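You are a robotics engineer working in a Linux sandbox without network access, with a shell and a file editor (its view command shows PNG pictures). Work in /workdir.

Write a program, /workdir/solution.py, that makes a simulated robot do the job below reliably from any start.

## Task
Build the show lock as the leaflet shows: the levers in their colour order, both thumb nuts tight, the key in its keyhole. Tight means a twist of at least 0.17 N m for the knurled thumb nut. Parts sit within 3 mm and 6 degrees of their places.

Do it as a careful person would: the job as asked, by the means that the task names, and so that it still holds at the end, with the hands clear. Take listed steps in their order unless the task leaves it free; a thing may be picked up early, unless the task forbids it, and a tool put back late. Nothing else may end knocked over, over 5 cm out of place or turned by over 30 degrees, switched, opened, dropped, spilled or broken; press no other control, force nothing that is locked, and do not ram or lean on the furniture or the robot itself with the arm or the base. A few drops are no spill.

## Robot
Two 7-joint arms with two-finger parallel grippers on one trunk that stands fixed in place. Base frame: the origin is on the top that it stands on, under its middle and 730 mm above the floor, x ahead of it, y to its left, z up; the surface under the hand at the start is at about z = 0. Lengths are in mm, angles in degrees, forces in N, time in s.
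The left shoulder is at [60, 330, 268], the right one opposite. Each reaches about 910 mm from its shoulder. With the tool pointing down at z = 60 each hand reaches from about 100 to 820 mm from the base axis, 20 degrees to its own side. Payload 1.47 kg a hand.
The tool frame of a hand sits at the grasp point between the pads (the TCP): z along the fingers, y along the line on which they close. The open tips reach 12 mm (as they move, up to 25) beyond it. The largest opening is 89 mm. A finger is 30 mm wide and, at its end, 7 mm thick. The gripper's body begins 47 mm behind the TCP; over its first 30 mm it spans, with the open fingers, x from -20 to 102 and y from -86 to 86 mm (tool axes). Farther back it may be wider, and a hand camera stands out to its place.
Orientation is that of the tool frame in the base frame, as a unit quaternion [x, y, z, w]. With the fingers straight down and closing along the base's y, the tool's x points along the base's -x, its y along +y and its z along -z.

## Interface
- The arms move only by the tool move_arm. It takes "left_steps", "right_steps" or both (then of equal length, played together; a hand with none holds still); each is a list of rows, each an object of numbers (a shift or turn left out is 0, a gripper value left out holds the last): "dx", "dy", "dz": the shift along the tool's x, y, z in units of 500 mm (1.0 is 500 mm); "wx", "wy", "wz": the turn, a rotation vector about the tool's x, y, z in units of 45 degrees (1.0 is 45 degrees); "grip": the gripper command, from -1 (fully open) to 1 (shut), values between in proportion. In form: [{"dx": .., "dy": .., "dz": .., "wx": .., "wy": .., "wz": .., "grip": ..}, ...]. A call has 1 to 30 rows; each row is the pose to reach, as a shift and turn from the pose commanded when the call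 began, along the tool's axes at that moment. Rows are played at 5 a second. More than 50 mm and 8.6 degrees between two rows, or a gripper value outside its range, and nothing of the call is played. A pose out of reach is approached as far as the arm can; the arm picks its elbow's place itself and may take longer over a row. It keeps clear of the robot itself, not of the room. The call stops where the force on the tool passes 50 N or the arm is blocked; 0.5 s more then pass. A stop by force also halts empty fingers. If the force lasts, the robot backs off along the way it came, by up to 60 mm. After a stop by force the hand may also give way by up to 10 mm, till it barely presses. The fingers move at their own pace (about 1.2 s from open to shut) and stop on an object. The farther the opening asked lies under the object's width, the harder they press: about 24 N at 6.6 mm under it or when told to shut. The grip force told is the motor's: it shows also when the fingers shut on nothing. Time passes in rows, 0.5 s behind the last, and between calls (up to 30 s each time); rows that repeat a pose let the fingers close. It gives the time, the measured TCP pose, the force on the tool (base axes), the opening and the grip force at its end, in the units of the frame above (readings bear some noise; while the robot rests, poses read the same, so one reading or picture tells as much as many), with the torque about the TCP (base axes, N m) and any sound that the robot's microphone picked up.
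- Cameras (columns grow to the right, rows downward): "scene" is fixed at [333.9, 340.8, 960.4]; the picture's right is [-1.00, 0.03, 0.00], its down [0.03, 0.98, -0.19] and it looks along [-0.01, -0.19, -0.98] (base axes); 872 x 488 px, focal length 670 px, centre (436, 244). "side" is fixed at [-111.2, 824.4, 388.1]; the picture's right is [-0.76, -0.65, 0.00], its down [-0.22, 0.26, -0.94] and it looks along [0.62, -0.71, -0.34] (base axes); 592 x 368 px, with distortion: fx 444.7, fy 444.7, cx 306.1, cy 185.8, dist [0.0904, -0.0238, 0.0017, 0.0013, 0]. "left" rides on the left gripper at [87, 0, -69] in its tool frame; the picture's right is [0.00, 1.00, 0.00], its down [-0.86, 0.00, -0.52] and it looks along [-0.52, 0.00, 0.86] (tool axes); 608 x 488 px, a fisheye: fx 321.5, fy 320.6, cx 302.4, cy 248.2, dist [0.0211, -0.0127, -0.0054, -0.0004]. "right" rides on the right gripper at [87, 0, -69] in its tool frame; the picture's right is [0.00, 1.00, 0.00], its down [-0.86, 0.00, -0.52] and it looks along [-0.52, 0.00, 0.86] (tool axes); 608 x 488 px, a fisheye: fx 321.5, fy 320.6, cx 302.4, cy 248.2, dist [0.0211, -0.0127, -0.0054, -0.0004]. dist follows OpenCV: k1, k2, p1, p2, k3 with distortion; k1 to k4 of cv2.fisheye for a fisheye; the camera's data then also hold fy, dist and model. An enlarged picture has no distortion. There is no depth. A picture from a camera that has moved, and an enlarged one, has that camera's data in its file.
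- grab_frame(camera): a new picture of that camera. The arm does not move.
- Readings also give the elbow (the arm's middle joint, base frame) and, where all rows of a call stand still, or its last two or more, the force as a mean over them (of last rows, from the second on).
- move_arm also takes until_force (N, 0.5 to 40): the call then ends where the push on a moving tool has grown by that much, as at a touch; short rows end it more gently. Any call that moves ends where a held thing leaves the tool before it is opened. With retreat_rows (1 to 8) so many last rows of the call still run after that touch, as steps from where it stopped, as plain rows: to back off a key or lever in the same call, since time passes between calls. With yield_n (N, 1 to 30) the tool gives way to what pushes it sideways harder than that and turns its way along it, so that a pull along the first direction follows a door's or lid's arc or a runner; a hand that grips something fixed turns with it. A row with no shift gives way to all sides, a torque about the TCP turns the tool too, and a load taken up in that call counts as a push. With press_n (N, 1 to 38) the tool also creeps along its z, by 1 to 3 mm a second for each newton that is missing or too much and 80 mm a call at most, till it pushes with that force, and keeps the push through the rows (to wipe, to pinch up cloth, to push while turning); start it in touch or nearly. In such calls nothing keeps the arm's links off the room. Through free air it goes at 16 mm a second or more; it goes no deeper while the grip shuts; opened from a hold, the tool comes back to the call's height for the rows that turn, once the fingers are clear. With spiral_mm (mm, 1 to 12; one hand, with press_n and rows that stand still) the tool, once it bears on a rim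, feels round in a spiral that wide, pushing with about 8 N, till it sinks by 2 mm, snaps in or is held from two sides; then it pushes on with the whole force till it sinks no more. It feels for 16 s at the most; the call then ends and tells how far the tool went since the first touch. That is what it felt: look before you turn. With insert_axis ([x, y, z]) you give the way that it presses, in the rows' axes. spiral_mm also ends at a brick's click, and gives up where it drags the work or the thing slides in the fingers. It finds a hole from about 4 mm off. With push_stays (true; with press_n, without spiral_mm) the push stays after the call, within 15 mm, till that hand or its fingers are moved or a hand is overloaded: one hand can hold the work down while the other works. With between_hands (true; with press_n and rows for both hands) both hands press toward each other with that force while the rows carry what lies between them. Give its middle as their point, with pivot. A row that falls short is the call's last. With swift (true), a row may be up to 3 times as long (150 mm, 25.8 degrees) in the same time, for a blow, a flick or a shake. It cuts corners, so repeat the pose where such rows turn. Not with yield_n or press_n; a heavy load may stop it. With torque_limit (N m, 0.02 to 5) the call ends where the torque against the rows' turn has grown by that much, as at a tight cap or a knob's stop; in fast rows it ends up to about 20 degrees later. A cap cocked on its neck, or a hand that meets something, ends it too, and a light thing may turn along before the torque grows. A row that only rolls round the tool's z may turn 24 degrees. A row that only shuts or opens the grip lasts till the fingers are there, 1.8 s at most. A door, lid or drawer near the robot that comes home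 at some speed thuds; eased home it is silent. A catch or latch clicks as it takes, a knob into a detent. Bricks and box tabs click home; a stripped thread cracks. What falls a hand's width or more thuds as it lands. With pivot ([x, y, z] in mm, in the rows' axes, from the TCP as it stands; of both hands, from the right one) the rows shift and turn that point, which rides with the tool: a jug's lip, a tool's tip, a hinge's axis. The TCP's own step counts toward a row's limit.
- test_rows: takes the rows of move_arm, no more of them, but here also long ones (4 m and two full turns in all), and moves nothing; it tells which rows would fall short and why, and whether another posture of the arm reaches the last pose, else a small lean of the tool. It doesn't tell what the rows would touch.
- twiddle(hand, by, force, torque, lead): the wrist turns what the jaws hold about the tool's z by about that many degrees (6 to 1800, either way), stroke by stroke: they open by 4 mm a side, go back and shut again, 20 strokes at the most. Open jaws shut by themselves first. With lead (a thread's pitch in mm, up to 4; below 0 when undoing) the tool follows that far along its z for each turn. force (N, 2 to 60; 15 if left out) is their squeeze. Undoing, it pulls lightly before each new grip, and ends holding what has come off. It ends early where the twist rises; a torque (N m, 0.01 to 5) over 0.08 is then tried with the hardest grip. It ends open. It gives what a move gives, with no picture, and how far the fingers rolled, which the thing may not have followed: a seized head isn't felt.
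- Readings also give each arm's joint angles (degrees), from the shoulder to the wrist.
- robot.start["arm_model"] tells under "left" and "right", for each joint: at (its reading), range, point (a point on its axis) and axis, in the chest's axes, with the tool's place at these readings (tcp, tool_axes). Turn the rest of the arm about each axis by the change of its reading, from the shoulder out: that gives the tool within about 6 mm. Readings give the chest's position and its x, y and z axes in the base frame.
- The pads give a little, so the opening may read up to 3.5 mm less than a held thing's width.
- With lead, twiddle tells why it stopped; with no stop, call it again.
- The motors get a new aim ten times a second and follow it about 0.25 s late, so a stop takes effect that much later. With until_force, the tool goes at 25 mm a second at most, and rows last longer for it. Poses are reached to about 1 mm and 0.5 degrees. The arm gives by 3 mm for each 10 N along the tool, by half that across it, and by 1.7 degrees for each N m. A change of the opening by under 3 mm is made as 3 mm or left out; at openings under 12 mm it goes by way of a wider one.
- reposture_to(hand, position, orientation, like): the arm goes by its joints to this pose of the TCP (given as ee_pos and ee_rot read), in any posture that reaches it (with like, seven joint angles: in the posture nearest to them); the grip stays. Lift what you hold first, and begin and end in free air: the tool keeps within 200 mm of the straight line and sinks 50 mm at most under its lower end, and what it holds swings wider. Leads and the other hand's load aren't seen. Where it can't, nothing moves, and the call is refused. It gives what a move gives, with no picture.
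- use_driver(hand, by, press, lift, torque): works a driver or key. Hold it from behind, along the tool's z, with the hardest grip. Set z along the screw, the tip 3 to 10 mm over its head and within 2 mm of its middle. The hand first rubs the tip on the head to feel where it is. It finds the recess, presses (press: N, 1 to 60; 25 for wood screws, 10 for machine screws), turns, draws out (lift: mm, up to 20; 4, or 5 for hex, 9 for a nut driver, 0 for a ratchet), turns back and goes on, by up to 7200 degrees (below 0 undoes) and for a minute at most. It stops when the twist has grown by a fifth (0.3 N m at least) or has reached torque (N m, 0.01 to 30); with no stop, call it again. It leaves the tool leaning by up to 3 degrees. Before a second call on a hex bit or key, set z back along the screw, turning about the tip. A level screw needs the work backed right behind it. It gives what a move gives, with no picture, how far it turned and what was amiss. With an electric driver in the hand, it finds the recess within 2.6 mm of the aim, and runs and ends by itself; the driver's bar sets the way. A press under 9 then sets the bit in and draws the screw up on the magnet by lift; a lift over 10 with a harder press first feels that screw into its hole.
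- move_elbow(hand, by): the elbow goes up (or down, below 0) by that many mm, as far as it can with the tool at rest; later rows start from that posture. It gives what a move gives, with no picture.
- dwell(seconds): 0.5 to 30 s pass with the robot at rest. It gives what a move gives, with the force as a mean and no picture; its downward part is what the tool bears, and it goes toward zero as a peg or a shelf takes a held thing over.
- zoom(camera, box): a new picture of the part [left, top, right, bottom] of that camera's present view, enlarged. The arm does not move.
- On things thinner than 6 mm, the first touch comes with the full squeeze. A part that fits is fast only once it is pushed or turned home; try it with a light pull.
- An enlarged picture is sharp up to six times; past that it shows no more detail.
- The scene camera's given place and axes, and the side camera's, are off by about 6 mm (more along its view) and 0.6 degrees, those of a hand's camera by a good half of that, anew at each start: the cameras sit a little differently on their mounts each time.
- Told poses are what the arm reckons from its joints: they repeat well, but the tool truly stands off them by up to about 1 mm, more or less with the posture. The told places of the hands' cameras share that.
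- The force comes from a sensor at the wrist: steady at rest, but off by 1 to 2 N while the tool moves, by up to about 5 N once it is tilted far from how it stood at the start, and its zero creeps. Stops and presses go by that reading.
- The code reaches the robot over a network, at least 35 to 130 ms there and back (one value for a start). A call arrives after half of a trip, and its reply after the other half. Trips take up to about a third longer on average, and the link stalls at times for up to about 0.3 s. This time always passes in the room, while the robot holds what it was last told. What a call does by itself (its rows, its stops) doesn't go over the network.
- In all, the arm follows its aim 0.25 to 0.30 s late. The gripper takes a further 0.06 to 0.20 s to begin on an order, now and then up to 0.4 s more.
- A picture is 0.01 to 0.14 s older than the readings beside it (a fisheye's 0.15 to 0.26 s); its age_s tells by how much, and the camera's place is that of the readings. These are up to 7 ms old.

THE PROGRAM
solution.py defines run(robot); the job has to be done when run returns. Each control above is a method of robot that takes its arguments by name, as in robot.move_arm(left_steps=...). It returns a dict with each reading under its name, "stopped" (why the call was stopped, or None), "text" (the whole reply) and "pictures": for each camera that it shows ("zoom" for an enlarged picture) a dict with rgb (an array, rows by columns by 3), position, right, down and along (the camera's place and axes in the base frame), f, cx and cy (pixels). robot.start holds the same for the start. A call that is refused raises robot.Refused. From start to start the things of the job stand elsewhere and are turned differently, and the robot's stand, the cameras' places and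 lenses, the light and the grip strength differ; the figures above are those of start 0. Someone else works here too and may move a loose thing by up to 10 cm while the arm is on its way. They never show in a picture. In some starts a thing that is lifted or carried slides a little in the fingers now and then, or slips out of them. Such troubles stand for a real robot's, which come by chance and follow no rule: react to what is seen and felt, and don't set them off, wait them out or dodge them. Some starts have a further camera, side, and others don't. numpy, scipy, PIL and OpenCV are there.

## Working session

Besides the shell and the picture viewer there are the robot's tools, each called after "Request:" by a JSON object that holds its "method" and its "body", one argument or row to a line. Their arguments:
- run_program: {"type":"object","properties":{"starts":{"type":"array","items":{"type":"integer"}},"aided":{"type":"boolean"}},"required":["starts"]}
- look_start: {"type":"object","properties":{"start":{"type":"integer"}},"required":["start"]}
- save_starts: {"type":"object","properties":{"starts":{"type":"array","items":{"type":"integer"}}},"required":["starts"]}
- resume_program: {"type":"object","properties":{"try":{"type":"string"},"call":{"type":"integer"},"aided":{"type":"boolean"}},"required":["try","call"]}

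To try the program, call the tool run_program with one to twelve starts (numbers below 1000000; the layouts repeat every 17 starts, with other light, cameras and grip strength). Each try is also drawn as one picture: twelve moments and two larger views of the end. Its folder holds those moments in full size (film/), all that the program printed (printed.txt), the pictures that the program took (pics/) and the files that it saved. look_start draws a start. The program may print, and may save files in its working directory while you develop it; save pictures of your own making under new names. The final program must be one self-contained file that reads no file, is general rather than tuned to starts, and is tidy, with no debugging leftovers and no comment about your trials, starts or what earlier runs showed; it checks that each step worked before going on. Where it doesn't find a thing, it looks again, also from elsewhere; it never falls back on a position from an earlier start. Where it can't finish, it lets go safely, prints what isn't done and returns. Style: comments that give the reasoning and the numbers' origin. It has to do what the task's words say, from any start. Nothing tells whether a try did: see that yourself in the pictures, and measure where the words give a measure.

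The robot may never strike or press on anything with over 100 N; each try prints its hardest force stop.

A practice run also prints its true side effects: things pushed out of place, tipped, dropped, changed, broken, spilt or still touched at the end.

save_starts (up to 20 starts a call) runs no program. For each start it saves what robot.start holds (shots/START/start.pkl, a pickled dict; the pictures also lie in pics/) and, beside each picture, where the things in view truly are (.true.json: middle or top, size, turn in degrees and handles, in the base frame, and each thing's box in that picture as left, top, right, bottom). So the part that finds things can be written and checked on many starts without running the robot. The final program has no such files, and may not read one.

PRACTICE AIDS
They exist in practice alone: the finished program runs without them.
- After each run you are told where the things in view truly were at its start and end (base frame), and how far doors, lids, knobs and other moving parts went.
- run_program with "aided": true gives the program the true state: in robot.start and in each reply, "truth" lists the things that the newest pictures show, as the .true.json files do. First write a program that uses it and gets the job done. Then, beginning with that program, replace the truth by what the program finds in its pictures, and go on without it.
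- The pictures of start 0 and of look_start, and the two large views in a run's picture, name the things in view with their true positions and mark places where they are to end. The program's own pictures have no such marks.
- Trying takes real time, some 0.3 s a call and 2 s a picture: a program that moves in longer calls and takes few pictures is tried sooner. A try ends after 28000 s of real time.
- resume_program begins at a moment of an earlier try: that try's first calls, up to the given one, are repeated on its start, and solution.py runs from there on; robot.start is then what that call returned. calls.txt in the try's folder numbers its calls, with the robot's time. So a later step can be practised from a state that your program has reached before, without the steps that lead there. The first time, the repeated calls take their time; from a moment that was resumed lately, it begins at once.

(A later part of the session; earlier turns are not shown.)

```bash
cd /workdir; cat src/70_build.py
```

```text
# ---------------------------------------------------------------------------------------
# Building
# ---------------------------------------------------------------------------------------

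TWIST = 0.2    # N m; a little more than the 0.17 asked for
ATTEMPTS = 30  # for each part; fewer if the same thing keeps going wrong
SETBACKS = 6   # in all


def misplacement(part, T):
    """How far (mm, degrees) a pose in the case is from the part's place."""
    centre = part.shape.centre
    spin = wrap(yaw_of(T) - yaw_of(part.seat), part.period) if part.period else 0
    return np.linalg.norm(apply(T, centre) - apply(part.seat, centre)), np.hypot(spin, lean_of(T))


def in_place(part, T):
    """The task allows 3 mm and 6 degrees; a quarter of that is left for errors of measuring."""
    distance, turn = misplacement(part, T)
    return distance < 2.25 and turn < 4.5 and lean_of(T) < 3


def on_its_way(part, T):
    """Whether a part at this pose in the case can be got home without lifting it again."""
    if part.shape is LATCH:
        return (np.abs(between(part.seat @ pose(8), T)) < (10, 2.5, 2.5, 8, 5, 5)).all()
    if part.shape is NUT:
        return lean_of(T) < 10 and (np.abs((T - part.seat)[:3, 3]) < (2.5, 2.5, 16)).all()
    if part.shape is LEVER:
        return (np.abs(between(part.seat @ pose(-21), T @ pose(-21))) < (2, 2, 1.5, 5, 5, 12)).all()
    return in_place(part, T)


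def narrowest(grip):
    """The pads give, so the opening may read up to 3.5 mm less than the part's width."""
    return max(grip.width - 4.5, 1)


class Builder(Planner):
    # --- handling

    def check_grip(self, arm, part, grip):
        if not narrowest(grip) < arm.gap < grip.width + 2.5:
            raise Trouble(f"the fingers do not hold the {part.name} as they should")

    def reach_down(self, arm, part, T):
        arm.move(T @ pose(z=-50))
        if arm.feel(T @ pose(z=-6), stride=5) > 3:
            raise Trouble(f"the fingers met something above the {part.name}")
        arm.settle(T)

    def come_to(self, part, plan):
        """Hovers by the part and measures it; False if the plan no longer holds."""
        arm, planned = plan.arm, part.pose
        self.use(arm)
        arm.set_gap(plan.gap)
        arm.travel(hover(planned @ plan.grip.pose))
        arm.rest()
        if not self.look_at_loose(arm, part):
            part.pose = None
            return False
        T = part.pose @ plan.grip.pose
        part.failed.append(T)
        return np.abs(between(planned, part.pose)).max() < 12 and self.can_work(arm, T, plan.gap)

    def take(self, part, plan):
        arm, grip, T = plan.arm, plan.grip, part.pose @ plan.grip.pose
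        part.fumbles += 1
        self.reach_down(arm, part, T)
        tips = apply(T, hand_points(grip.width))[:, 2].min() - part.shape.lowest(part.pose)
        if part.shape in (LEVER, KEY) and -1 < tips < 2:
            # So thin a part leaves no margin for the arm's own error: the tips feel for its bed.
            arm.set_gap(grip.width + SNUG)
            arm.feel(raised(arm.pose, -1.5 - tips), force=3, stride=0.7)
        arm.set_gap(0)
        held = grip._replace(pose=inv(part.pose) @ arm.pose)
        self.check_grip(arm, part, held)
        # A pinch may hide the part, but to be set down elsewhere it need not be measured.
        with suppress(*[Trouble] * (plan.target is None)):
            held = self.look_at_held(arm, part, held, lifted=False)
        self.held, part.last_seen, part.pose = held, apply(part.pose, part.shape.centre), None
        off, up, away = lift(arm.pose)
        arm.run(arm.line(off, 6) + arm.line(up, start=off) + arm.line(away, start=up))
        self.check_grip(arm, part, self.held)
        part.failed.pop()
        part.fumbles = 0

    def drag(self, part, goals):
        """Draws a part along under the shut fingers, whose rubber holds better than its bed."""
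        for goal in goals:
            if plan := self.plan_drag(part, goal):
                break
        else:
            part.pose = None
            raise Trouble(f"no arm can get at the {part.name}")
        arm, shift, part.fumbles = plan.arm, goal @ inv(part.pose), 0
        if self.come_to(part, plan):
            T = part.pose @ plan.grip.pose
            part.last_seen, part.pose = apply(goal, part.shape.centre), None
            arm.move(T @ pose(z=-50))
            arm.feel(T @ pose(z=2), stride=5)
            arm.play([arm.pose] * 3 + arm.line(shift @ arm.pose, 4), np.inf, press_n=4)
            self.withdraw(arm)

    def slide_case(self):
        """Gets the case away from the left foot, close to which neither arm works well."""
        plan, shift = self.plan_slide()
        if plan:
            arm = plan.arm
            arm.set_gap(plan.gap)
            arm.travel(hover(self.case.pose @ plan.grip.pose))
            arm.rest()
            self.measure_case(arm.look())
            self.reach_down(arm, self.case, self.case.pose @ plan.grip.pose)
            arm.set_gap(0)
            self.check_grip(arm, self.case, plan.grip)
            hold, self.case_slid = inv(arm.pose) @ self.case.pose, True
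            # It slides at about 11 N.
            arm.feel(pose(*shift) @ arm.pose, force=22, stride=4)
            self.note(self.case, arm.pose @ hold)
            arm.set_gap(plan.gap)
            self.withdraw(arm)
            arm.rest()
            self.measure_case(arm.look())
        self.case_slid = True

    def withdraw(self, arm):
        clear = arm.pose @ pose(z=-30)
        arm.run(arm.line(clear, 10) + arm.line(hover(arm.pose), start=clear))

    def let_go(self, arm):
        arm.set_gap(self.held.width + SNUG)
        self.held = None
        self.withdraw(arm)

    def put_down(self, arm, part):
        T, resting = self.free_place(arm, part)
        tool = T @ self.held.pose
        arm.travel(hover(tool))
        arm.move(raised(tool, 30))
        arm.feel(raised(tool, -1.5), stride=3)
        self.note(part, resting)
        self.let_go(arm)

    def measure(self, arm, part, slack):
        """Measures part and case from one spot, so that the camera's errors cancel.

        Low in the case less of the part shows, so there a change within slack counts as none.
        """
        arm.rest()
        self.check_grip(arm, part, self.held)
        seen, corners = self.look_at_held(arm, part, self.held), part.shape.corners
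        if np.abs(apply(self.held.pose @ inv(seen.pose), corners) - corners).max() > slack:
            self.held = seen
        slide = between(part.ending.grip.pose, self.held.pose)
        if part is not self.key and (np.abs(slide[[0, 2]]).max() > 4.5 or abs(slide[4]) > 8):
            raise Trouble(f"the {part.name} has slid too far in the fingers")
        self.measure_case(arm.look(), [(part.shape, arm.pose @ inv(self.held.pose))])

    def insert(self, arm, part, target):
        """Lowers the held part into the case until it is down at its place."""
        def tool(height):
            return self.case.pose @ raised(target, height) @ self.held.pose

        def height():
            return (arm.pose - tool(0))[2, 3]

        above = part.entry - target[2, 3]
        arm.travel(tool(max(above + 45, CARRY - 20 - tool(0)[2, 3])))
        self.measure(arm, part, 0)
        arm.move(tool(above + 15))
        arm.feel(tool(above), stride=4)
        # Fingers that reach below a lever must stop short of the next; it drops the rest.
        end = max(-1.5, 0.5 - apply(self.held.pose, hand_points(self.held.width))[:, 2].min())
        down = max(0, end) + part.snag / 2 + 0.3
        if part.shape is NUT:
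            # It slips 4 to 5 mm onto its stud before the thread begins; beside it, less than 3.
            end, down = STUD_TOP - 8 - target[2, 3], STUD_TOP - 3.3 - target[2, 3]
        # Bevels need a firmer push, but that would turn a long part in the fingers.
        push = 10 if part.shape.radius < 25 else 4
        part.failed.append(tool(0))
        # The camera looks along the tool's x, and so judges that direction worst.
        for attempt, (dx, dy) in enumerate(((0, 0), (0, 0), (1, 0), (-1, 0), (0, 1), (0, -1))):
            self.measure(arm, part, 0.3 if attempt else 1.0)
            arm.settle(pose(*tool(0)[:3, :2] @ (dx, dy)) @ tool(above))
            for force in (4, push, push):
                before = height()
                arm.feel(raised(arm.pose, end - before), force)
                self.check_grip(arm, part, self.held)
                if not end + 2.5 < height() < before - 0.5:
                    break
            if height() < down:
                part.failed.pop()
                return
            arm.move(raised(arm.pose, above - height()), 8)
        raise Trouble(f"the {part.name} does not go in")

    def push_latch(self, arm, part):
        """Slides the latch home with the edge of the shut fingers."""
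        start, home = (self.case.pose @ part.seat @ pushing(part.ending.grip, out)
                       for out in (LATCH_OUT + 5, 0))
        arm.set_gap(0)
        arm.travel(hover(start))
        self.reach_down(arm, part, start)
        arm.feel(home, force=8)
        part.pose = part.seat
        arm.move(start, 10)
        self.withdraw(arm)

    def comb(self, arm, part):
        """Lines up all the levers on the pivot, by closing the fingers to just over their width."""
        def tool():
            T = self.case.pose @ part.seat @ part.ending.grip.pose
            return raised(T, FLOOR + 3.5 + tip_reach(31) - T[2, 3])

        # 39 mm is all that fits beside the latch. It takes in levers up to 5 degrees out.
        arm.set_gap(39)
        arm.travel(hover(tool()))
        arm.rest()
        self.measure_case(arm.look())
        arm.settle(raised(tool(), RIM - FLOOR))
        arm.feel(raised(arm.pose, FLOOR - RIM), force=3)
        arm.set_gap(31.5)
        arm.set_gap(37)
        part.pose, self.stirred = part.seat, False
        self.withdraw(arm)

    def steady(self, arm):
        """Just let go, the key would rock and might stay leaning toward its bit.

        Fingers that stand 0.7 mm clear of its bow bring it to rest upright.
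        """
        self.held = None
        arm.set_gap(31)
        arm.set_gap(27)
        arm.call("dwell", seconds=1.5)
        arm.set_gap(36)
        self.withdraw(arm)

    def tighten(self, arm, part):
        """Runs the nut down its stud, some six turns, until the wrist feels the twist."""
        def twiddle(by, torque):
            reply = arm.call("twiddle", hand=arm.side, by=by, torque=torque, lead=1.0)
            # The fingers end a little wider than what they have been turning.
            if arm.gap < narrowest(part.ending.grip):
                raise Trouble("the nut has come off its stud")
            return reply["stopped"] or ""

        if not self.held:
            # The nut is on its stud already, so the fingers only have to get round it again.
            arm.set_gap(part.ending.grip.width + 1.5 * SLACK)
            arm.travel(hover(self.where(part) @ part.ending.grip.pose))
            arm.rest()
            self.measure_case(arm.look())
            self.reach_down(arm, part, self.where(part) @ part.ending.grip.pose)
        self.held = None
        for _ in range(6):
            if stopped := twiddle(1800, TWIST):
                break
        stalled = re.search(r"too hard.* ([\d.]+) N m", stopped)
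        if not ("torque asked" in stopped or stalled and float(stalled[1]) >= TWIST):
            raise Trouble(f"the nut did not get tight ({stopped})")
        # The wrist's reading chatters by about as much as is asked for. One more stroke, up to
        # twice the twist or until the pads slip on the knurl, leaves no doubt.
        twiddle(150, 2 * TWIST)
        self.withdraw(arm)

    # --- the steps of the leaflet

    def bring(self, part):
        """Takes the part into the case, or at least to a better place on the table."""
        if part.pose is None:
            self.find(part)
        T = inv(self.case.pose) @ part.pose
        if part.ending and on_its_way(part, T):
            if part.shape is LEVER and misplacement(part, T)[1] > 5:
                return self.drag(part, [self.case.pose @ part.seat])
            part.pose, part.seated = T, True
            return self.use(part.ending.arm)
        if part.shape is COVER and np.linalg.norm(T[:2, 3]) > 100:
            self.audit()
        try:
            plan = self.plan(part) if part.fumbles < 3 else None
        except OutOfReach:
            if self.case_slid or any(p.shape is COVER for p in self.done):
                raise
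            return self.slide_case()
        if plan is None:
            return self.drag(part, self.ways_out(part))
        if not self.come_to(part, plan):
            return
        self.take(part, plan)
        if plan.target is None:
            return self.put_down(plan.arm, part)
        self.insert(plan.arm, part, plan.target)
        part.pose, part.seated = plan.target, True
        if part is self.key:
            self.steady(plan.arm)
        elif part.shape is not NUT:
            self.let_go(plan.arm)

    def inspect(self, part):
        """Where the part is in the case, if it can be seen. Bad news has to be seen twice."""
        arm, seen = self.active, None
        arm.rest()
        for _ in chain([None], self.look_round(apply(self.where(part), part.shape.centre), 200)):
            self.measure_case(arm.look())
            found = self.look_at_seated(arm, part)
            if found is not None and (in_place(part, found) or seen is not None):
                return found
            seen = seen if found is None else found
        return seen

    def verify(self, part):
        """Whether the part is seen to be in its place."""
        seen = self.inspect(part)
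        if seen is not None and in_place(part, seen):
            part.pose = seen
            return True
        part.last_seen = apply(self.where(part), part.shape.centre)
        # A nut that stands too high is turned further, and a key that leans is put in afresh.
        if seen is not None and part is self.key:
            part.pose, part.seated = self.case.pose @ seen, False
        elif seen is None or not (part.shape is NUT and on_its_way(part, seen)):
            part.pose, part.seated = None, False
        return False

    def audit(self):
        """Whatever fell into the case or was drawn out of it may have upset the parts on top."""
        if self.stirred:
            self.use(self.levers[-1].ending.arm)
            self.comb(self.active, self.levers[-1])
        next(self.look_round(apply(self.case.pose, CASE.centre), 220), None)
        for part in self.done:
            if part.shape is not BOLT and part not in self.levers[:-1] and not self.verify(part):
                self.done.remove(part)
                raise Setback(f"the {part.name} is no longer in its place")

    def install(self, part):
        """One attempt at a part; True once it is seen to be in its place."""
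        if part.shape is NUT and part.seated:
            # The attempt that failed may have thrown it off its stud.
            self.verify(part)
        if not part.seated:
            self.bring(part)
        if not part.seated:
            return False
        if part.shape is LATCH:
            self.push_latch(self.active, part)
        if part.shape is NUT:
            self.tighten(self.active, part)
        # The last lever hides the others, which may have been turned a little meanwhile.
        if part is self.levers[-1] or part.shape is LEVER and misplacement(part, part.pose)[1] > 2:
            self.comb(self.active, part)
        if not self.verify(part):
            raise Trouble(f"the {part.name} is not to be seen in its place")
        return True

    def back_off(self, part):
        """Gets the hand up, whatever has happened. It only opens if that drops nothing."""
        arm = self.active
        arm.call("dwell", seconds=1.0)
        # Down in the case, fingers that have lost their part may have shut on another.
        low = apply(arm.pose, hand_points(0))[:, 2].min() < STUD_TOP
        if self.held and arm.gap <= (narrowest(self.held) if low else 1):
            part.last_seen = apply(arm.pose @ inv(self.held.pose), part.shape.centre)
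            self.held, part.pose, part.seated = None, None, False
        if not self.held and arm.readings[arm.side + "_grip_force"] > 1:
            arm.set_gap(arm.gap + SNUG)
        # Close to the robot's own body, a leaning hand may only get out along its fingers.
        for back in (0, 40):
            T = arm.pose @ pose(z=-back)
            with suppress(Trouble):
                if arm.pose[2, 3] < CARRY - 20:
                    arm.run(arm.line(T, 15) + arm.line(raised(T, CARRY - T[2, 3]), 15, T))

    def recover(self, part):
        """Ends with the case found and the hands empty."""
        self.stirred = True
        self.back_off(part)
        if self.case_lost:
            self.find_case()
        if self.held:
            self.put_down(self.active, part)

    def persist(self, action, part):
        """Tries until the action succeeds, starting afresh after any trouble."""
        self.current, troubles, troubled = part, Counter(), False
        for _ in range(ATTEMPTS):
            try:
                if troubled:
                    self.recover(part)
                troubled = False
                if action(part):
                    return
            except Trouble as trouble:
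                troubled = True
                troubles[str(trouble)] += 1
                if troubles[str(trouble)] > ATTEMPTS / 5:
                    raise
                print(f"Another attempt is needed: {trouble}.")
        raise Trouble(f"{ATTEMPTS} attempts at the {part.name} have failed")

    def get_bearings(self, case):
        if case.pose is None:
            self.survey([case], 1)
        if case.pose is None:
            raise Trouble("the case is nowhere to be seen")
        self.use(self.left)
        self.survey([self.block, *self.parts[:-1]], 6)
        # The empty case shows the most edges, so the other camera is calibrated now as well.
        self.use(self.right)
        return True

    def make_room(self, case):
        # With its middle nearer than this, the case's nearest places are at the arms' limits.
        if not self.case_slid and np.linalg.norm(case.pose[:2, 3] - self.left.shoulder[:2]) < 230:
            self.slide_case()
        return True

    def assemble(self):
        for _ in range(SETBACKS):
            try:
                for part in self.parts:
                    if part not in self.done:
                        self.persist(self.install, part)
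                        self.done.append(part)
                return
            except Setback as setback:
                print(f"A step has to be done again: {setback}.")
        raise Trouble("the parts do not stay in their places")

    def stand_down(self):
        """Sets down whatever is still held, if need be just where it is, and clears the hands."""
        arm = self.active
        with suppress(Trouble):
            self.recover(self.current)
        with suppress(Trouble):
            if self.held:
                arm.feel(raised(arm.pose, -arm.pose[2, 3]), stride=5)
                self.let_go(arm)
        with suppress(Trouble):
            self.park(self.active)


def run(robot):
    builder = Builder(robot)
    try:
        builder.persist(builder.get_bearings, builder.case)
        builder.persist(builder.make_room, builder.case)
        builder.assemble()
        print("The lock is built.")
    except Trouble as trouble:
        missing = ", ".join(part.name for part in builder.parts if part not in builder.done)
        print(f"Giving up: {trouble}. Not done: {missing}.")
    builder.stand_down()
```

```bash
cd /workdir; cat src/45_job.py src/50_table.py
```

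```text
# ---------------------------------------------------------------------------------------
# The job: which parts, in what order, where they go and how they are held
# ---------------------------------------------------------------------------------------

# pose is the tool's in the part's frame; the penalty ranks grips that would all do.
Grip = namedtuple("Grip", "pose width penalty", defaults=(0.0,))
# A place where the pads can close on a part, across its x, y or z, or on a round section.
Pinch = namedtuple("Pinch", "point across width")
X, Y, Z, ROUND = 0, 1, 2, None
ALL_ROUND = range(0, 360, 20)
# Any farther, and the camera (positive tilts) or the gripper's body would meet the table.
TILTS = (0, 15, -15, 25, 35, -30, -45, -55)


def grips(x, y, tip, width, yaws, penalty=0.0):
    """Upright grips with the finger tips at (x, y, tip)."""
    return [Grip(downward(x, y, tip + tip_reach(width), yaw), width, penalty) for yaw in yaws]


def corner_grips(frame, x, z, depth, width, yaws_and_tilts, penalty):
    """Tilted grips. The fingers' lower edge passes through (x, 0, z) and ends depth beyond it."""
    return [Grip(frame @ downward(x, 0, z, yaw, tilt)
                 @ pose(-15 * np.sign(tilt), 0, depth - tip_reach(width)),
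                 width, penalty) for yaw, tilt in yaws_and_tilts]


@dataclass(eq=False)
class Part:
    name: str
    shape: Shape
    colour: str
    patch: tuple             # least and greatest area of that colour, seen from above
    period: int = 360        # it is the same after this turn; 0 if it is round
    rests: tuple = (0,)      # heights at which it waits
    seat: np.ndarray = None  # its place in the case
    entry: float = 0.0       # height of its underside just above what it has to go into or over
    grips: list = field(default_factory=list)    # those that it can be put in with
    pinches: list = field(default_factory=list)  # for moving it to a better place first
    turners: list = field(default_factory=list)  # grips for turning it right side up
    flips: bool = False      # it is the same upside down
    snag: float = 6.0        # least height above its place at which it could get stuck
    pose: np.ndarray = None  # on the table, or in the case once it is seated
    seated: bool = False
    ending: tuple = None     # the plan by which it is to go in
    last_seen: np.ndarray = None
    failed: list = field(default_factory=list)   # poses that have been tried in vain
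    fumbles: int = 0         # how often in a row it could not be taken

    @property
    def turns(self):
        return range(0, 360, self.period) if self.period else ALL_ROUND

    def failures(self, T, within=15):
        return sum(np.abs(between(T, U)).max() < within for U in self.failed)

    def off_upright(self, down):
        """How far it would be from lying as it can be put in from; the key may lie flat."""
        turn = angle(down, -UP)
        if self.shape is KEY:
            return abs(turn - 90)
        return min(turn, 180 - turn) if self.flips else turn

    def pinch_grips(self):
        """Ways to pinch it however it lies, with the tool tilted about its closing line."""
        floor = self.shape.lowest(self.pose) + 0.8
        for point, across, width in self.pinches:
            point, axis = apply(self.pose, point), self.pose[:3, Z if across is ROUND else across]
            bearing, rise = np.degrees(np.arctan2(axis[1], axis[0])), 90 - angle(axis, UP)
            if across is ROUND:
                sides = product(ALL_ROUND if abs(rise) > 72 else (bearing, bearing + 180), [0])
            else:
                # A slight lean is put right by the pads as they close.
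                roll = rise * (abs(rise) > 8)
                sides = [(bearing - 90, roll), (bearing + 90, -roll)] if abs(rise) < 35 else []
            for (yaw, roll), tilt, x in product(sides, TILTS, range(-10, 11, 5)):
                # The point lies x off the pads' middle, and no deeper in than the floor allows.
                T = pose(*point, yaw, roll=roll) @ downward(0, 0, 0, 0, tilt)
                T = T @ pose(-x, 0, -tip_reach(width))
                deepest = (apply(T, hand_points(width + 2))[:, 2].min() - floor) / -T[2, 2]
                for depth in np.arange(min(9, deepest), min(2.5, point[2] - floor - 0.6), -3):
                    grip = inv(self.pose) @ T @ pose(z=depth)
                    if not self.shape.contains(apply(grip, pad_points(width))).any():
                        yield Grip(grip, width,
                                   (abs(tilt) + abs(roll) + abs(x)) / 10 + (9 - depth) / 2)

    def presses(self):
        """Ways to set the shut fingers on top of it."""
        points = apply(self.pose, self.shape.whole.points)
        middle = apply(self.pose, self.shape.balance)
        for spot in [middle, *(0.7 * points + 0.3 * middle)[::len(points) // 8]]:
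            under = np.linalg.norm(points[:, :2] - spot[:2], axis=1) < 16
            for yaw, tilt in product(range(0, 360, 30), (0, 25)) if under.any() else ():
                yield from corner_grips(inv(self.pose) @ pose(*spot[:2], 0, yaw), 0,
                                        points[under, 2].max(), 0, 0, [(0, tilt)],
                                        np.linalg.norm(spot - middle) / 10 + tilt / 5)


def parts_in_order():
    parts = [
        # No finger fits between latch and wall, so it is held where its head sticks out. Where
        # the robot's own body is in the way there, the hand leans over the case.
        Part("latch bar", LATCH, "steel", (300, 1800), seat=pose(25, 33, FLOOR), entry=RIM + 3,
             grips=grips(43, 0, 3, 13.4, [0])
             + corner_grips(pose(), 28, 24, 23, 13.4, [(0, 25)], 6),
             pinches=[Pinch((31, 0, 10), Y, 13.4), Pinch((31, 0, 10), Z, 20),
                      Pinch((37, -4, 10), X, 27.9), Pinch((37, -4, 16), X, 27.9),
                      *(Pinch((x, 0, 4), *side) for x in (-25, 0) for side in ((Y, 5.7), (Z, 8)))]),
        # The pivot stands at the very end of the bolt's slot; 0.3 mm inward gives it room.
        Part("bolt", BOLT, "brass", (1300, 4000), seat=pose(21.4, 2, FLOOR), entry=RIM + 3,
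             grips=grips(36.9, 0, 7, 37.4, [90, 270]),
             pinches=[Pinch((30, 0, 10.6), Y, 21.6), Pinch((34, 0, 10.6), Z, 20),
                      Pinch((44, 0, 10.6), Y, 21.6), Pinch((44, 0, 10.6), Z, 20),
                      Pinch((36.9, 0, 11), X, 37.4), Pinch((36.9, 0, 16), X, 37.4),
                      Pinch((0, 0, 1.8), Y, 16)]),
        # Holding the sleeve 3 mm off centre keeps the fingers from the wall. Should it have to be
        # put right later, they must stay above the levers.
        Part("sleeve", SLEEVE, "copper", (50, 600), seat=pose(*KEYWAY, FLOOR), entry=FLOOR + 7,
             grips=grips(0, 3, 13, 15, [90, 270]) + grips(0, 3, 19.3, 15, [90, 270], 20),
             flips=True, snag=4,
             pinches=[Pinch((0, 0, z), ROUND, 15) for z in (4.5, 11.5, 18.5)]
             + [Pinch((0, 0, 11.5), Z, 23)]),
        Part("follower", FOLLOWER, "brass", (130, 900), 180, seat=pose(*FOLLOWER_SEAT, FLOOR),
             entry=FLOOR + 7, grips=grips(0, 0, 25.3, 13.6, ALL_ROUND), snag=3.5,
             pinches=[Pinch((0, 0, z), ROUND, 13.6) for z in (3, 25, 29)]
             + [Pinch((0, 0, 16), Z, 32)])]
    # Levers are held at the window end, where the fingers miss the sleeve. On their ribs the
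    # finger tips can reach below them.
    for layer, name in enumerate(("red", "blue", "gold", "green", "purple")):
        parts.append(Part(name + " lever", LEVER, name.replace("gold", "brass"), (700, 2200),
                          rests=(18, 0), seat=pose(-1, 2, FLOOR + 3.55 + 3 * layer), entry=RIM + 3,
                          grips=grips(27, 0, -1.5, 30, [0, 180])
                          + grips(27, 0, 0.3, 30, [0, 180], 9),
                          pinches=[Pinch((3, 0, 1.5), Y, 30), Pinch((18, 0, 1.5), Y, 30),
                                   Pinch((-0.2, 0, 1.5), X, 58.5), Pinch((22, 0, 1.5), Z, 3),
                                   Pinch((-15, 0, 1.5), Z, 3)],
                          turners=corner_grips(pose(z=3, roll=180), 23, 0.2, 0, 30,
                                               [(180, 25), (0, -50)], 3)))
    parts += [
        Part("collar", COLLAR, "steel", (40, 330), 0, (18, 0), seat=pose(*PIVOT, FLOOR + 18.55),
             entry=RIM + 3, grips=grips(0, 0, 0.8, 15, ALL_ROUND), flips=True, snag=3,
             pinches=[Pinch((0, 0, 2.5), ROUND, 15), Pinch((0, 0, 2.5), Z, 4.6)]),
        Part("cover", COVER, "black", (130, 750), rests=(18, 9, 0), seat=pose(0, 0, RIM + 0.1),
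             entry=STUD_TOP + 3, grips=grips(-4, 10, 8, 17, [0, 180]), snag=8,
             pinches=[Pinch((-4, 10, 17), ROUND, 17)])]
    parts += [Part("nut", NUT, "brass", (250, 750), 0, seat=pose(*stud, RIM + 4.05),
                   entry=STUD_TOP + 3, grips=grips(0, 0, 4.5, 23, ALL_ROUND),
                   pinches=[Pinch((0, 0, z), ROUND, 23) for z in (6, 11)]
                   + [Pinch((0, 0, 6.5), Z, 13)])
              for stud in STUDS]
    # The key is held across its bow, so that the camera sees its ring and its bit. If it lies
    # flat, the hand leans one way to take it and the other way to put it in.
    flat = [grip for side in (0, 180) for grip in corner_grips(
        pose(yaw=side, pitch=90), -64.5, -0.9, 0, 25.8, [(180, -45), (180, -55), (0, 35)], 20)]
    # It can lean farthest toward its bit; with its foot that way too, it leans less.
    return parts + [Part("key", KEY, "steel", (200, 1000), entry=RIM + 8, snag=12,
                         seat=pose(KEYWAY[0], KEYWAY[1] - 0.5, FLOOR),
                         grips=grips(0, 0, 52, 25.8, [0, 180]) + flat,
                         pinches=[Pinch((0, 0, 64.5), Y, 25.8), Pinch((0, -4.3, 12), Y, 14.7)])]


# ---------------------------------------------------------------------------------------
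# The table from above: where the hand has room, and where a part may be
# ---------------------------------------------------------------------------------------

def disc(size):
    return cv2.getStructuringElement(cv2.MORPH_ELLIPSE, (int(size), int(size)))


def opened(mask, size):
    return cv2.morphologyEx(mask.astype(np.uint8), cv2.MORPH_OPEN, np.ones((size, size))) > 0


def covered(view, uv, things, margin):
    """Which of these picture coordinates the things cover, with a margin in pixels."""
    mask = np.zeros(view.image.shape[:2], np.uint8)
    for shape, T in things:
        for block in shape.blocks:
            corners = view.project(apply(T, block)).astype(np.int32)
            cv2.fillConvexPoly(mask, cv2.convexHull(corners), 1)
    mask = cv2.dilate(mask, disc(2 * margin + 1))
    return cv2.remap(mask, uv.astype(np.float32), None, cv2.INTER_NEAREST) > 0


class TableMap:
    """A plan of the table in cells of a square millimetre."""

    def __init__(self, feet):
        self.grid = plan_grid(330, 150, 0, 430, 610, 1.0)
        self.free = np.zeros(self.grid.shape[:2], bool)
        self.whiteness = np.zeros(self.free.shape, np.int16)
        self.leaflet = np.zeros(self.free.shape)  # its height
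        # How far each cell is from the robot's own feet. They hide and shade the mat round them.
        self.apart = np.min([np.linalg.norm(self.grid[..., :2] - centre, axis=2) - radius
                             for centre, radius in feet], axis=0)

    def add(self, view):
        """Wherever one picture shows the mat, nothing stands; paper is white in most of them."""
        uv = view.project(self.grid)
        rays = self.grid - view.eye
        good = view.covers(uv) & (np.hypot(rays[..., 0], rays[..., 1]) < -1.3 * rays[..., 2])
        good &= ~covered(view, uv, view.blockers, 6)
        rgb, mat = view.colours(uv), mat_colour(view.image)
        self.free |= opened(coloured(rgb, mat, "mat") & good, 7)
        self.whiteness += good * (2 * coloured(rgb, mat, "steel") - 1)
        self.raise_leaflet()

    def raise_leaflet(self):
        """White paper beyond the parts is a leaflet, which rises 1.6 mm for each mm, up to 270 mm.

        Its upper half hangs over the mat, so there it counts for nothing that the mat was seen.
        """
        white = opened((self.whiteness > 0) & ~self.free & (self.grid[..., 0] > 450), 6)
        paper = np.cumsum(cv2.dilate(white.astype(np.uint8), np.ones((41, 1))), axis=1) > 0
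        upper_half = np.cumsum(paper & ~self.free, axis=1) > 80
        self.leaflet = np.minimum(1.6 * np.cumsum(paper, axis=1), 270) * (~self.free | upper_half)

    def cells(self, points):
        return np.round(points[..., :2] - self.grid[0, 0, :2]).astype(np.int32)

    def index(self, points):
        return tuple(np.clip(self.cells(points)[:, ::-1], 0, np.array(self.free.shape) - 1).T)

    def on_mat(self, points):
        return self.free[self.index(points)].all()

    def in_leaflet(self, points):
        return (np.maximum(points[:, 2], 0) < self.leaflet[self.index(points)]).any()

    def explain(self, shape, T):
        """What the pictures showed here is a known thing, which is drawn wherever it now is."""
        mask = np.zeros(self.free.shape, np.uint8)
        cv2.fillConvexPoly(mask, cv2.convexHull(self.cells(apply(T, shape.corners))), 1)
        mask = cv2.dilate(mask, disc(17)) > 0
        self.whiteness[mask] = 0
        if shape.lowest(T) < 5:
            self.free |= mask
        self.raise_leaflet()

    def room(self, things, clutter):
        """Returns a function: by how many mm (up to 14) do these points miss everything?

        clutter is the height assumed for whatever is neither mat nor known.
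        """
        # To the left of the last of the mat, the table has ended.
        table = np.cumsum(self.free[::-1], axis=0)[::-1] > 0
        unknown = opened(table & ~self.free, 3) & (self.apart > 30)
        heights = np.select([self.apart < 0, self.leaflet > 0, unknown],
                            [999, self.leaflet, clutter]).astype(np.float32)
        for shape, T in things:
            for prism, block in zip(shape.prisms, shape.blocks):
                corners = apply(T, block)
                cells = self.cells(corners)
                upright = lean_of(T @ prism.frame) < 10
                line = cells[len(cells) // 2:] if upright else cv2.convexHull(cells)
                layer = cv2.fillPoly(np.zeros_like(heights), [line], corners[:, 2].max())
                heights = np.maximum(heights, layer)
        margins = np.array([0, 1, 2, 4, 8, 14])
        layers = np.array([cv2.dilate(heights, disc(2 * m + 1)) for m in margins])

        def room(points):
            i, j = self.index(points)
            # Finger tips may just graze what they stand over; the arm gives that much.
            return margins[(points[:, 2] + 0.5 > layers[:, i, j]).all(1)].max(initial=-1)
        return room


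def colour_mark(shape):
    """The point of an upright shape that the middle of its patch of colour shows."""
    return {CASE: (0, 0, 30), BLOCK: (0, 0, 30), COVER: (-4, 10, 16), LATCH: (10, 0, 12),
            BOLT: (6, 0, 12)}.get(shape, (0, 0, 0.6 * shape.high[2]))


def patches(view, part, lookalikes=(), fallen=False):
    """Places where the picture shows about as much of the part's colour as the part has.

    A fallen part may show much less of it, and lie on anything.
    """
    cell, half = 1.2, 0.8 * view.eye[2]
    height = part.rests[0] + colour_mark(part.shape)[2]
    grid = plan_grid(*view.eye[:2], min(height, FLOOR) if fallen else height, half, half, cell)
    uv = view.project(grid)
    seen = view.covers(uv) & (np.linalg.norm(grid[..., :2] - view.eye[:2], axis=2) < half)
    seen &= ~covered(view, uv, view.blockers, 6)
    rgb, mat = view.colours(uv), mat_colour(view.image)
    ground, wood = coloured(rgb, mat, "mat"), coloured(rgb, mat, "wood")
    mask = coloured(rgb, mat, part.colour) & ~ground & seen & ~covered(view, uv, lookalikes, 2)
    mask = cv2.morphologyEx(opened(mask, 2).astype(np.uint8), cv2.MORPH_CLOSE,
                            disc(7 if part.shape.radius > 35 and part.colour == "steel" else 3))
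    # Things lie on the mat or on wooden rests; the leaflet's pictures do not.
    ground |= wood & (len(part.rests) > 1 or fallen)
    ground |= coloured(rgb, mat, "black") & fallen
    _, labels, stats, centres = cv2.connectedComponentsWithStats(mask)
    cut = set(labels[cv2.dilate((~seen).astype(np.uint8), disc(5)) > 0])
    least, most = np.multiply(part.patch, (0.3, 1.5) if fallen else 1) / cell ** 2
    found = []
    for label, (_, _, width, depth, count) in enumerate(stats):
        compact = max(width, depth) * cell < 2 * part.shape.radius + part.shape.high[2] + 4
        if label not in cut and compact and least < count < most:
            spot = grid[0, 0] + np.r_[centres[label] * cell, 0]
            near = (np.linalg.norm(grid - spot, axis=2) < part.shape.radius + 25) & seen
            if ground[near].mean() > (0.15 if fallen else 0.3):
                found.append(spot)
    return sorted(found, key=lambda spot: np.linalg.norm(spot - view.eye))


def heed_colour(view, part, mat, spot):
    """Lets only edges by a lever's colour count, lest its shape be fitted to another lever."""
    if part.shape is LEVER:
        # Brightened, so that its shaded sides count too. Brass that mirrors the mat looks olive.
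        names = ("brass", "olive") if part.colour == "brass" else (part.colour,)
        mask = opened(sum(coloured(1.8 * view.image, mat, name) for name in names), 2)
        margin = 2 * view.picture["f"] / np.linalg.norm(spot - view.eye)
        view.heeded = cv2.dilate(mask.astype(np.uint8), disc(2 * margin))
    return view


def yaw_step(shape):
    """Between turns so close together, the part's ends move by less than 3 mm."""
    return np.clip(150 / shape.radius, 2.5, 10)


def recognise(part, view, spot):
    """Tries the part upright, at every turn and resting height, about the spot of its colour."""
    shape, mark, fits = part.shape, colour_mark(part.shape), []
    for rest in part.rests:
        # The cover may have slid half off its rest.
        leans = [(12, 0), (-12, 0), (0, 14), (0, -14)] if rest == 9 else [(0, 0)]
        poses = [pose(*view.along(spot, rest + mark[2]), yaw, *lean) @ inv(pose(*mark))
                 for yaw in np.arange(0, part.period or 1, yaw_step(shape)) for lean in leans]
        starts = search(shape, view, poses, 6 + 0.15 * shape.radius, 4)
        fits.append(best_fit(shape, starts, [view], lying_freedom(shape)))
    return max(fits, key=lambda f: f.score)


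@cache
def attitudes(part, level):
    """Directions of the part that may point down, on level ground or else anywhere."""
    # A spiral spreads them evenly, 20 degrees apart.
    z, a = np.linspace(-1, 1, 101), 2.4 * np.arange(101)
    chosen = []
    for down in np.c_[np.sqrt(1 - z * z) * np.cos(a), np.sqrt(1 - z * z) * np.sin(a), z]:
        down = part.shape.settles(down) if level else down
        # Long things do not come to rest on end, nor the cover with its knob down.
        on_end = np.ptp(part.shape.corners @ down) > 75 or part.shape is COVER and down[2] > 0
        if not on_end and all(angle(apply(pose(yaw=turn), down), other) > 12
                              for other in chosen for turn in part.turns):
            chosen.append(down)
    return chosen


def recognise_fallen(part, view, spot, known, level):
    """Tries the part in those attitudes, on whatever is known to be there."""
    shape, ray = part.shape, np.array([view.along(spot, z) for z in range(70, 0, -1)])
    floor = max(ray[other.contains(apply(inv(T), ray)), 2].max(initial=0) for other, T in known)
    poses = []
    for down in attitudes(part, level):
        T = shape.laid(pose(), down)
        centre = apply(T, shape.centre)
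        poses += [pose(*view.along(spot, floor + centre[2]), yaw) @ pose(*-centre) @ T
                  for yaw in np.arange(0, 360, 1.5 * yaw_step(shape))]
    # Seen edge on it would fit any straight line; such poses are left to views from elsewhere.
    sizes = np.array([ConvexHull(view.project(apply(T, shape.corners))).volume for T in poses])
    poses = list(compress(poses, sizes > 0.4 * sizes.max()))
    starts = search(shape.whole, view, poses, 10 + 0.6 * shape.radius, 12)
    return best_fit(shape.whole, starts, [view], (9, 9, 9, 12, 12, 12), 3,
                    [thing for thing in known if thing[0] is not COVER])


def lying_freedom(shape):
    """A thing at rest may have shifted and turned, but hardly risen or tipped."""
    if shape is COVER:
        return 9, 9, 9, 9, 9, 9
    return 9, 9, (5 if shape is CASE else 0.5), 0.3, 0.3, 9
```

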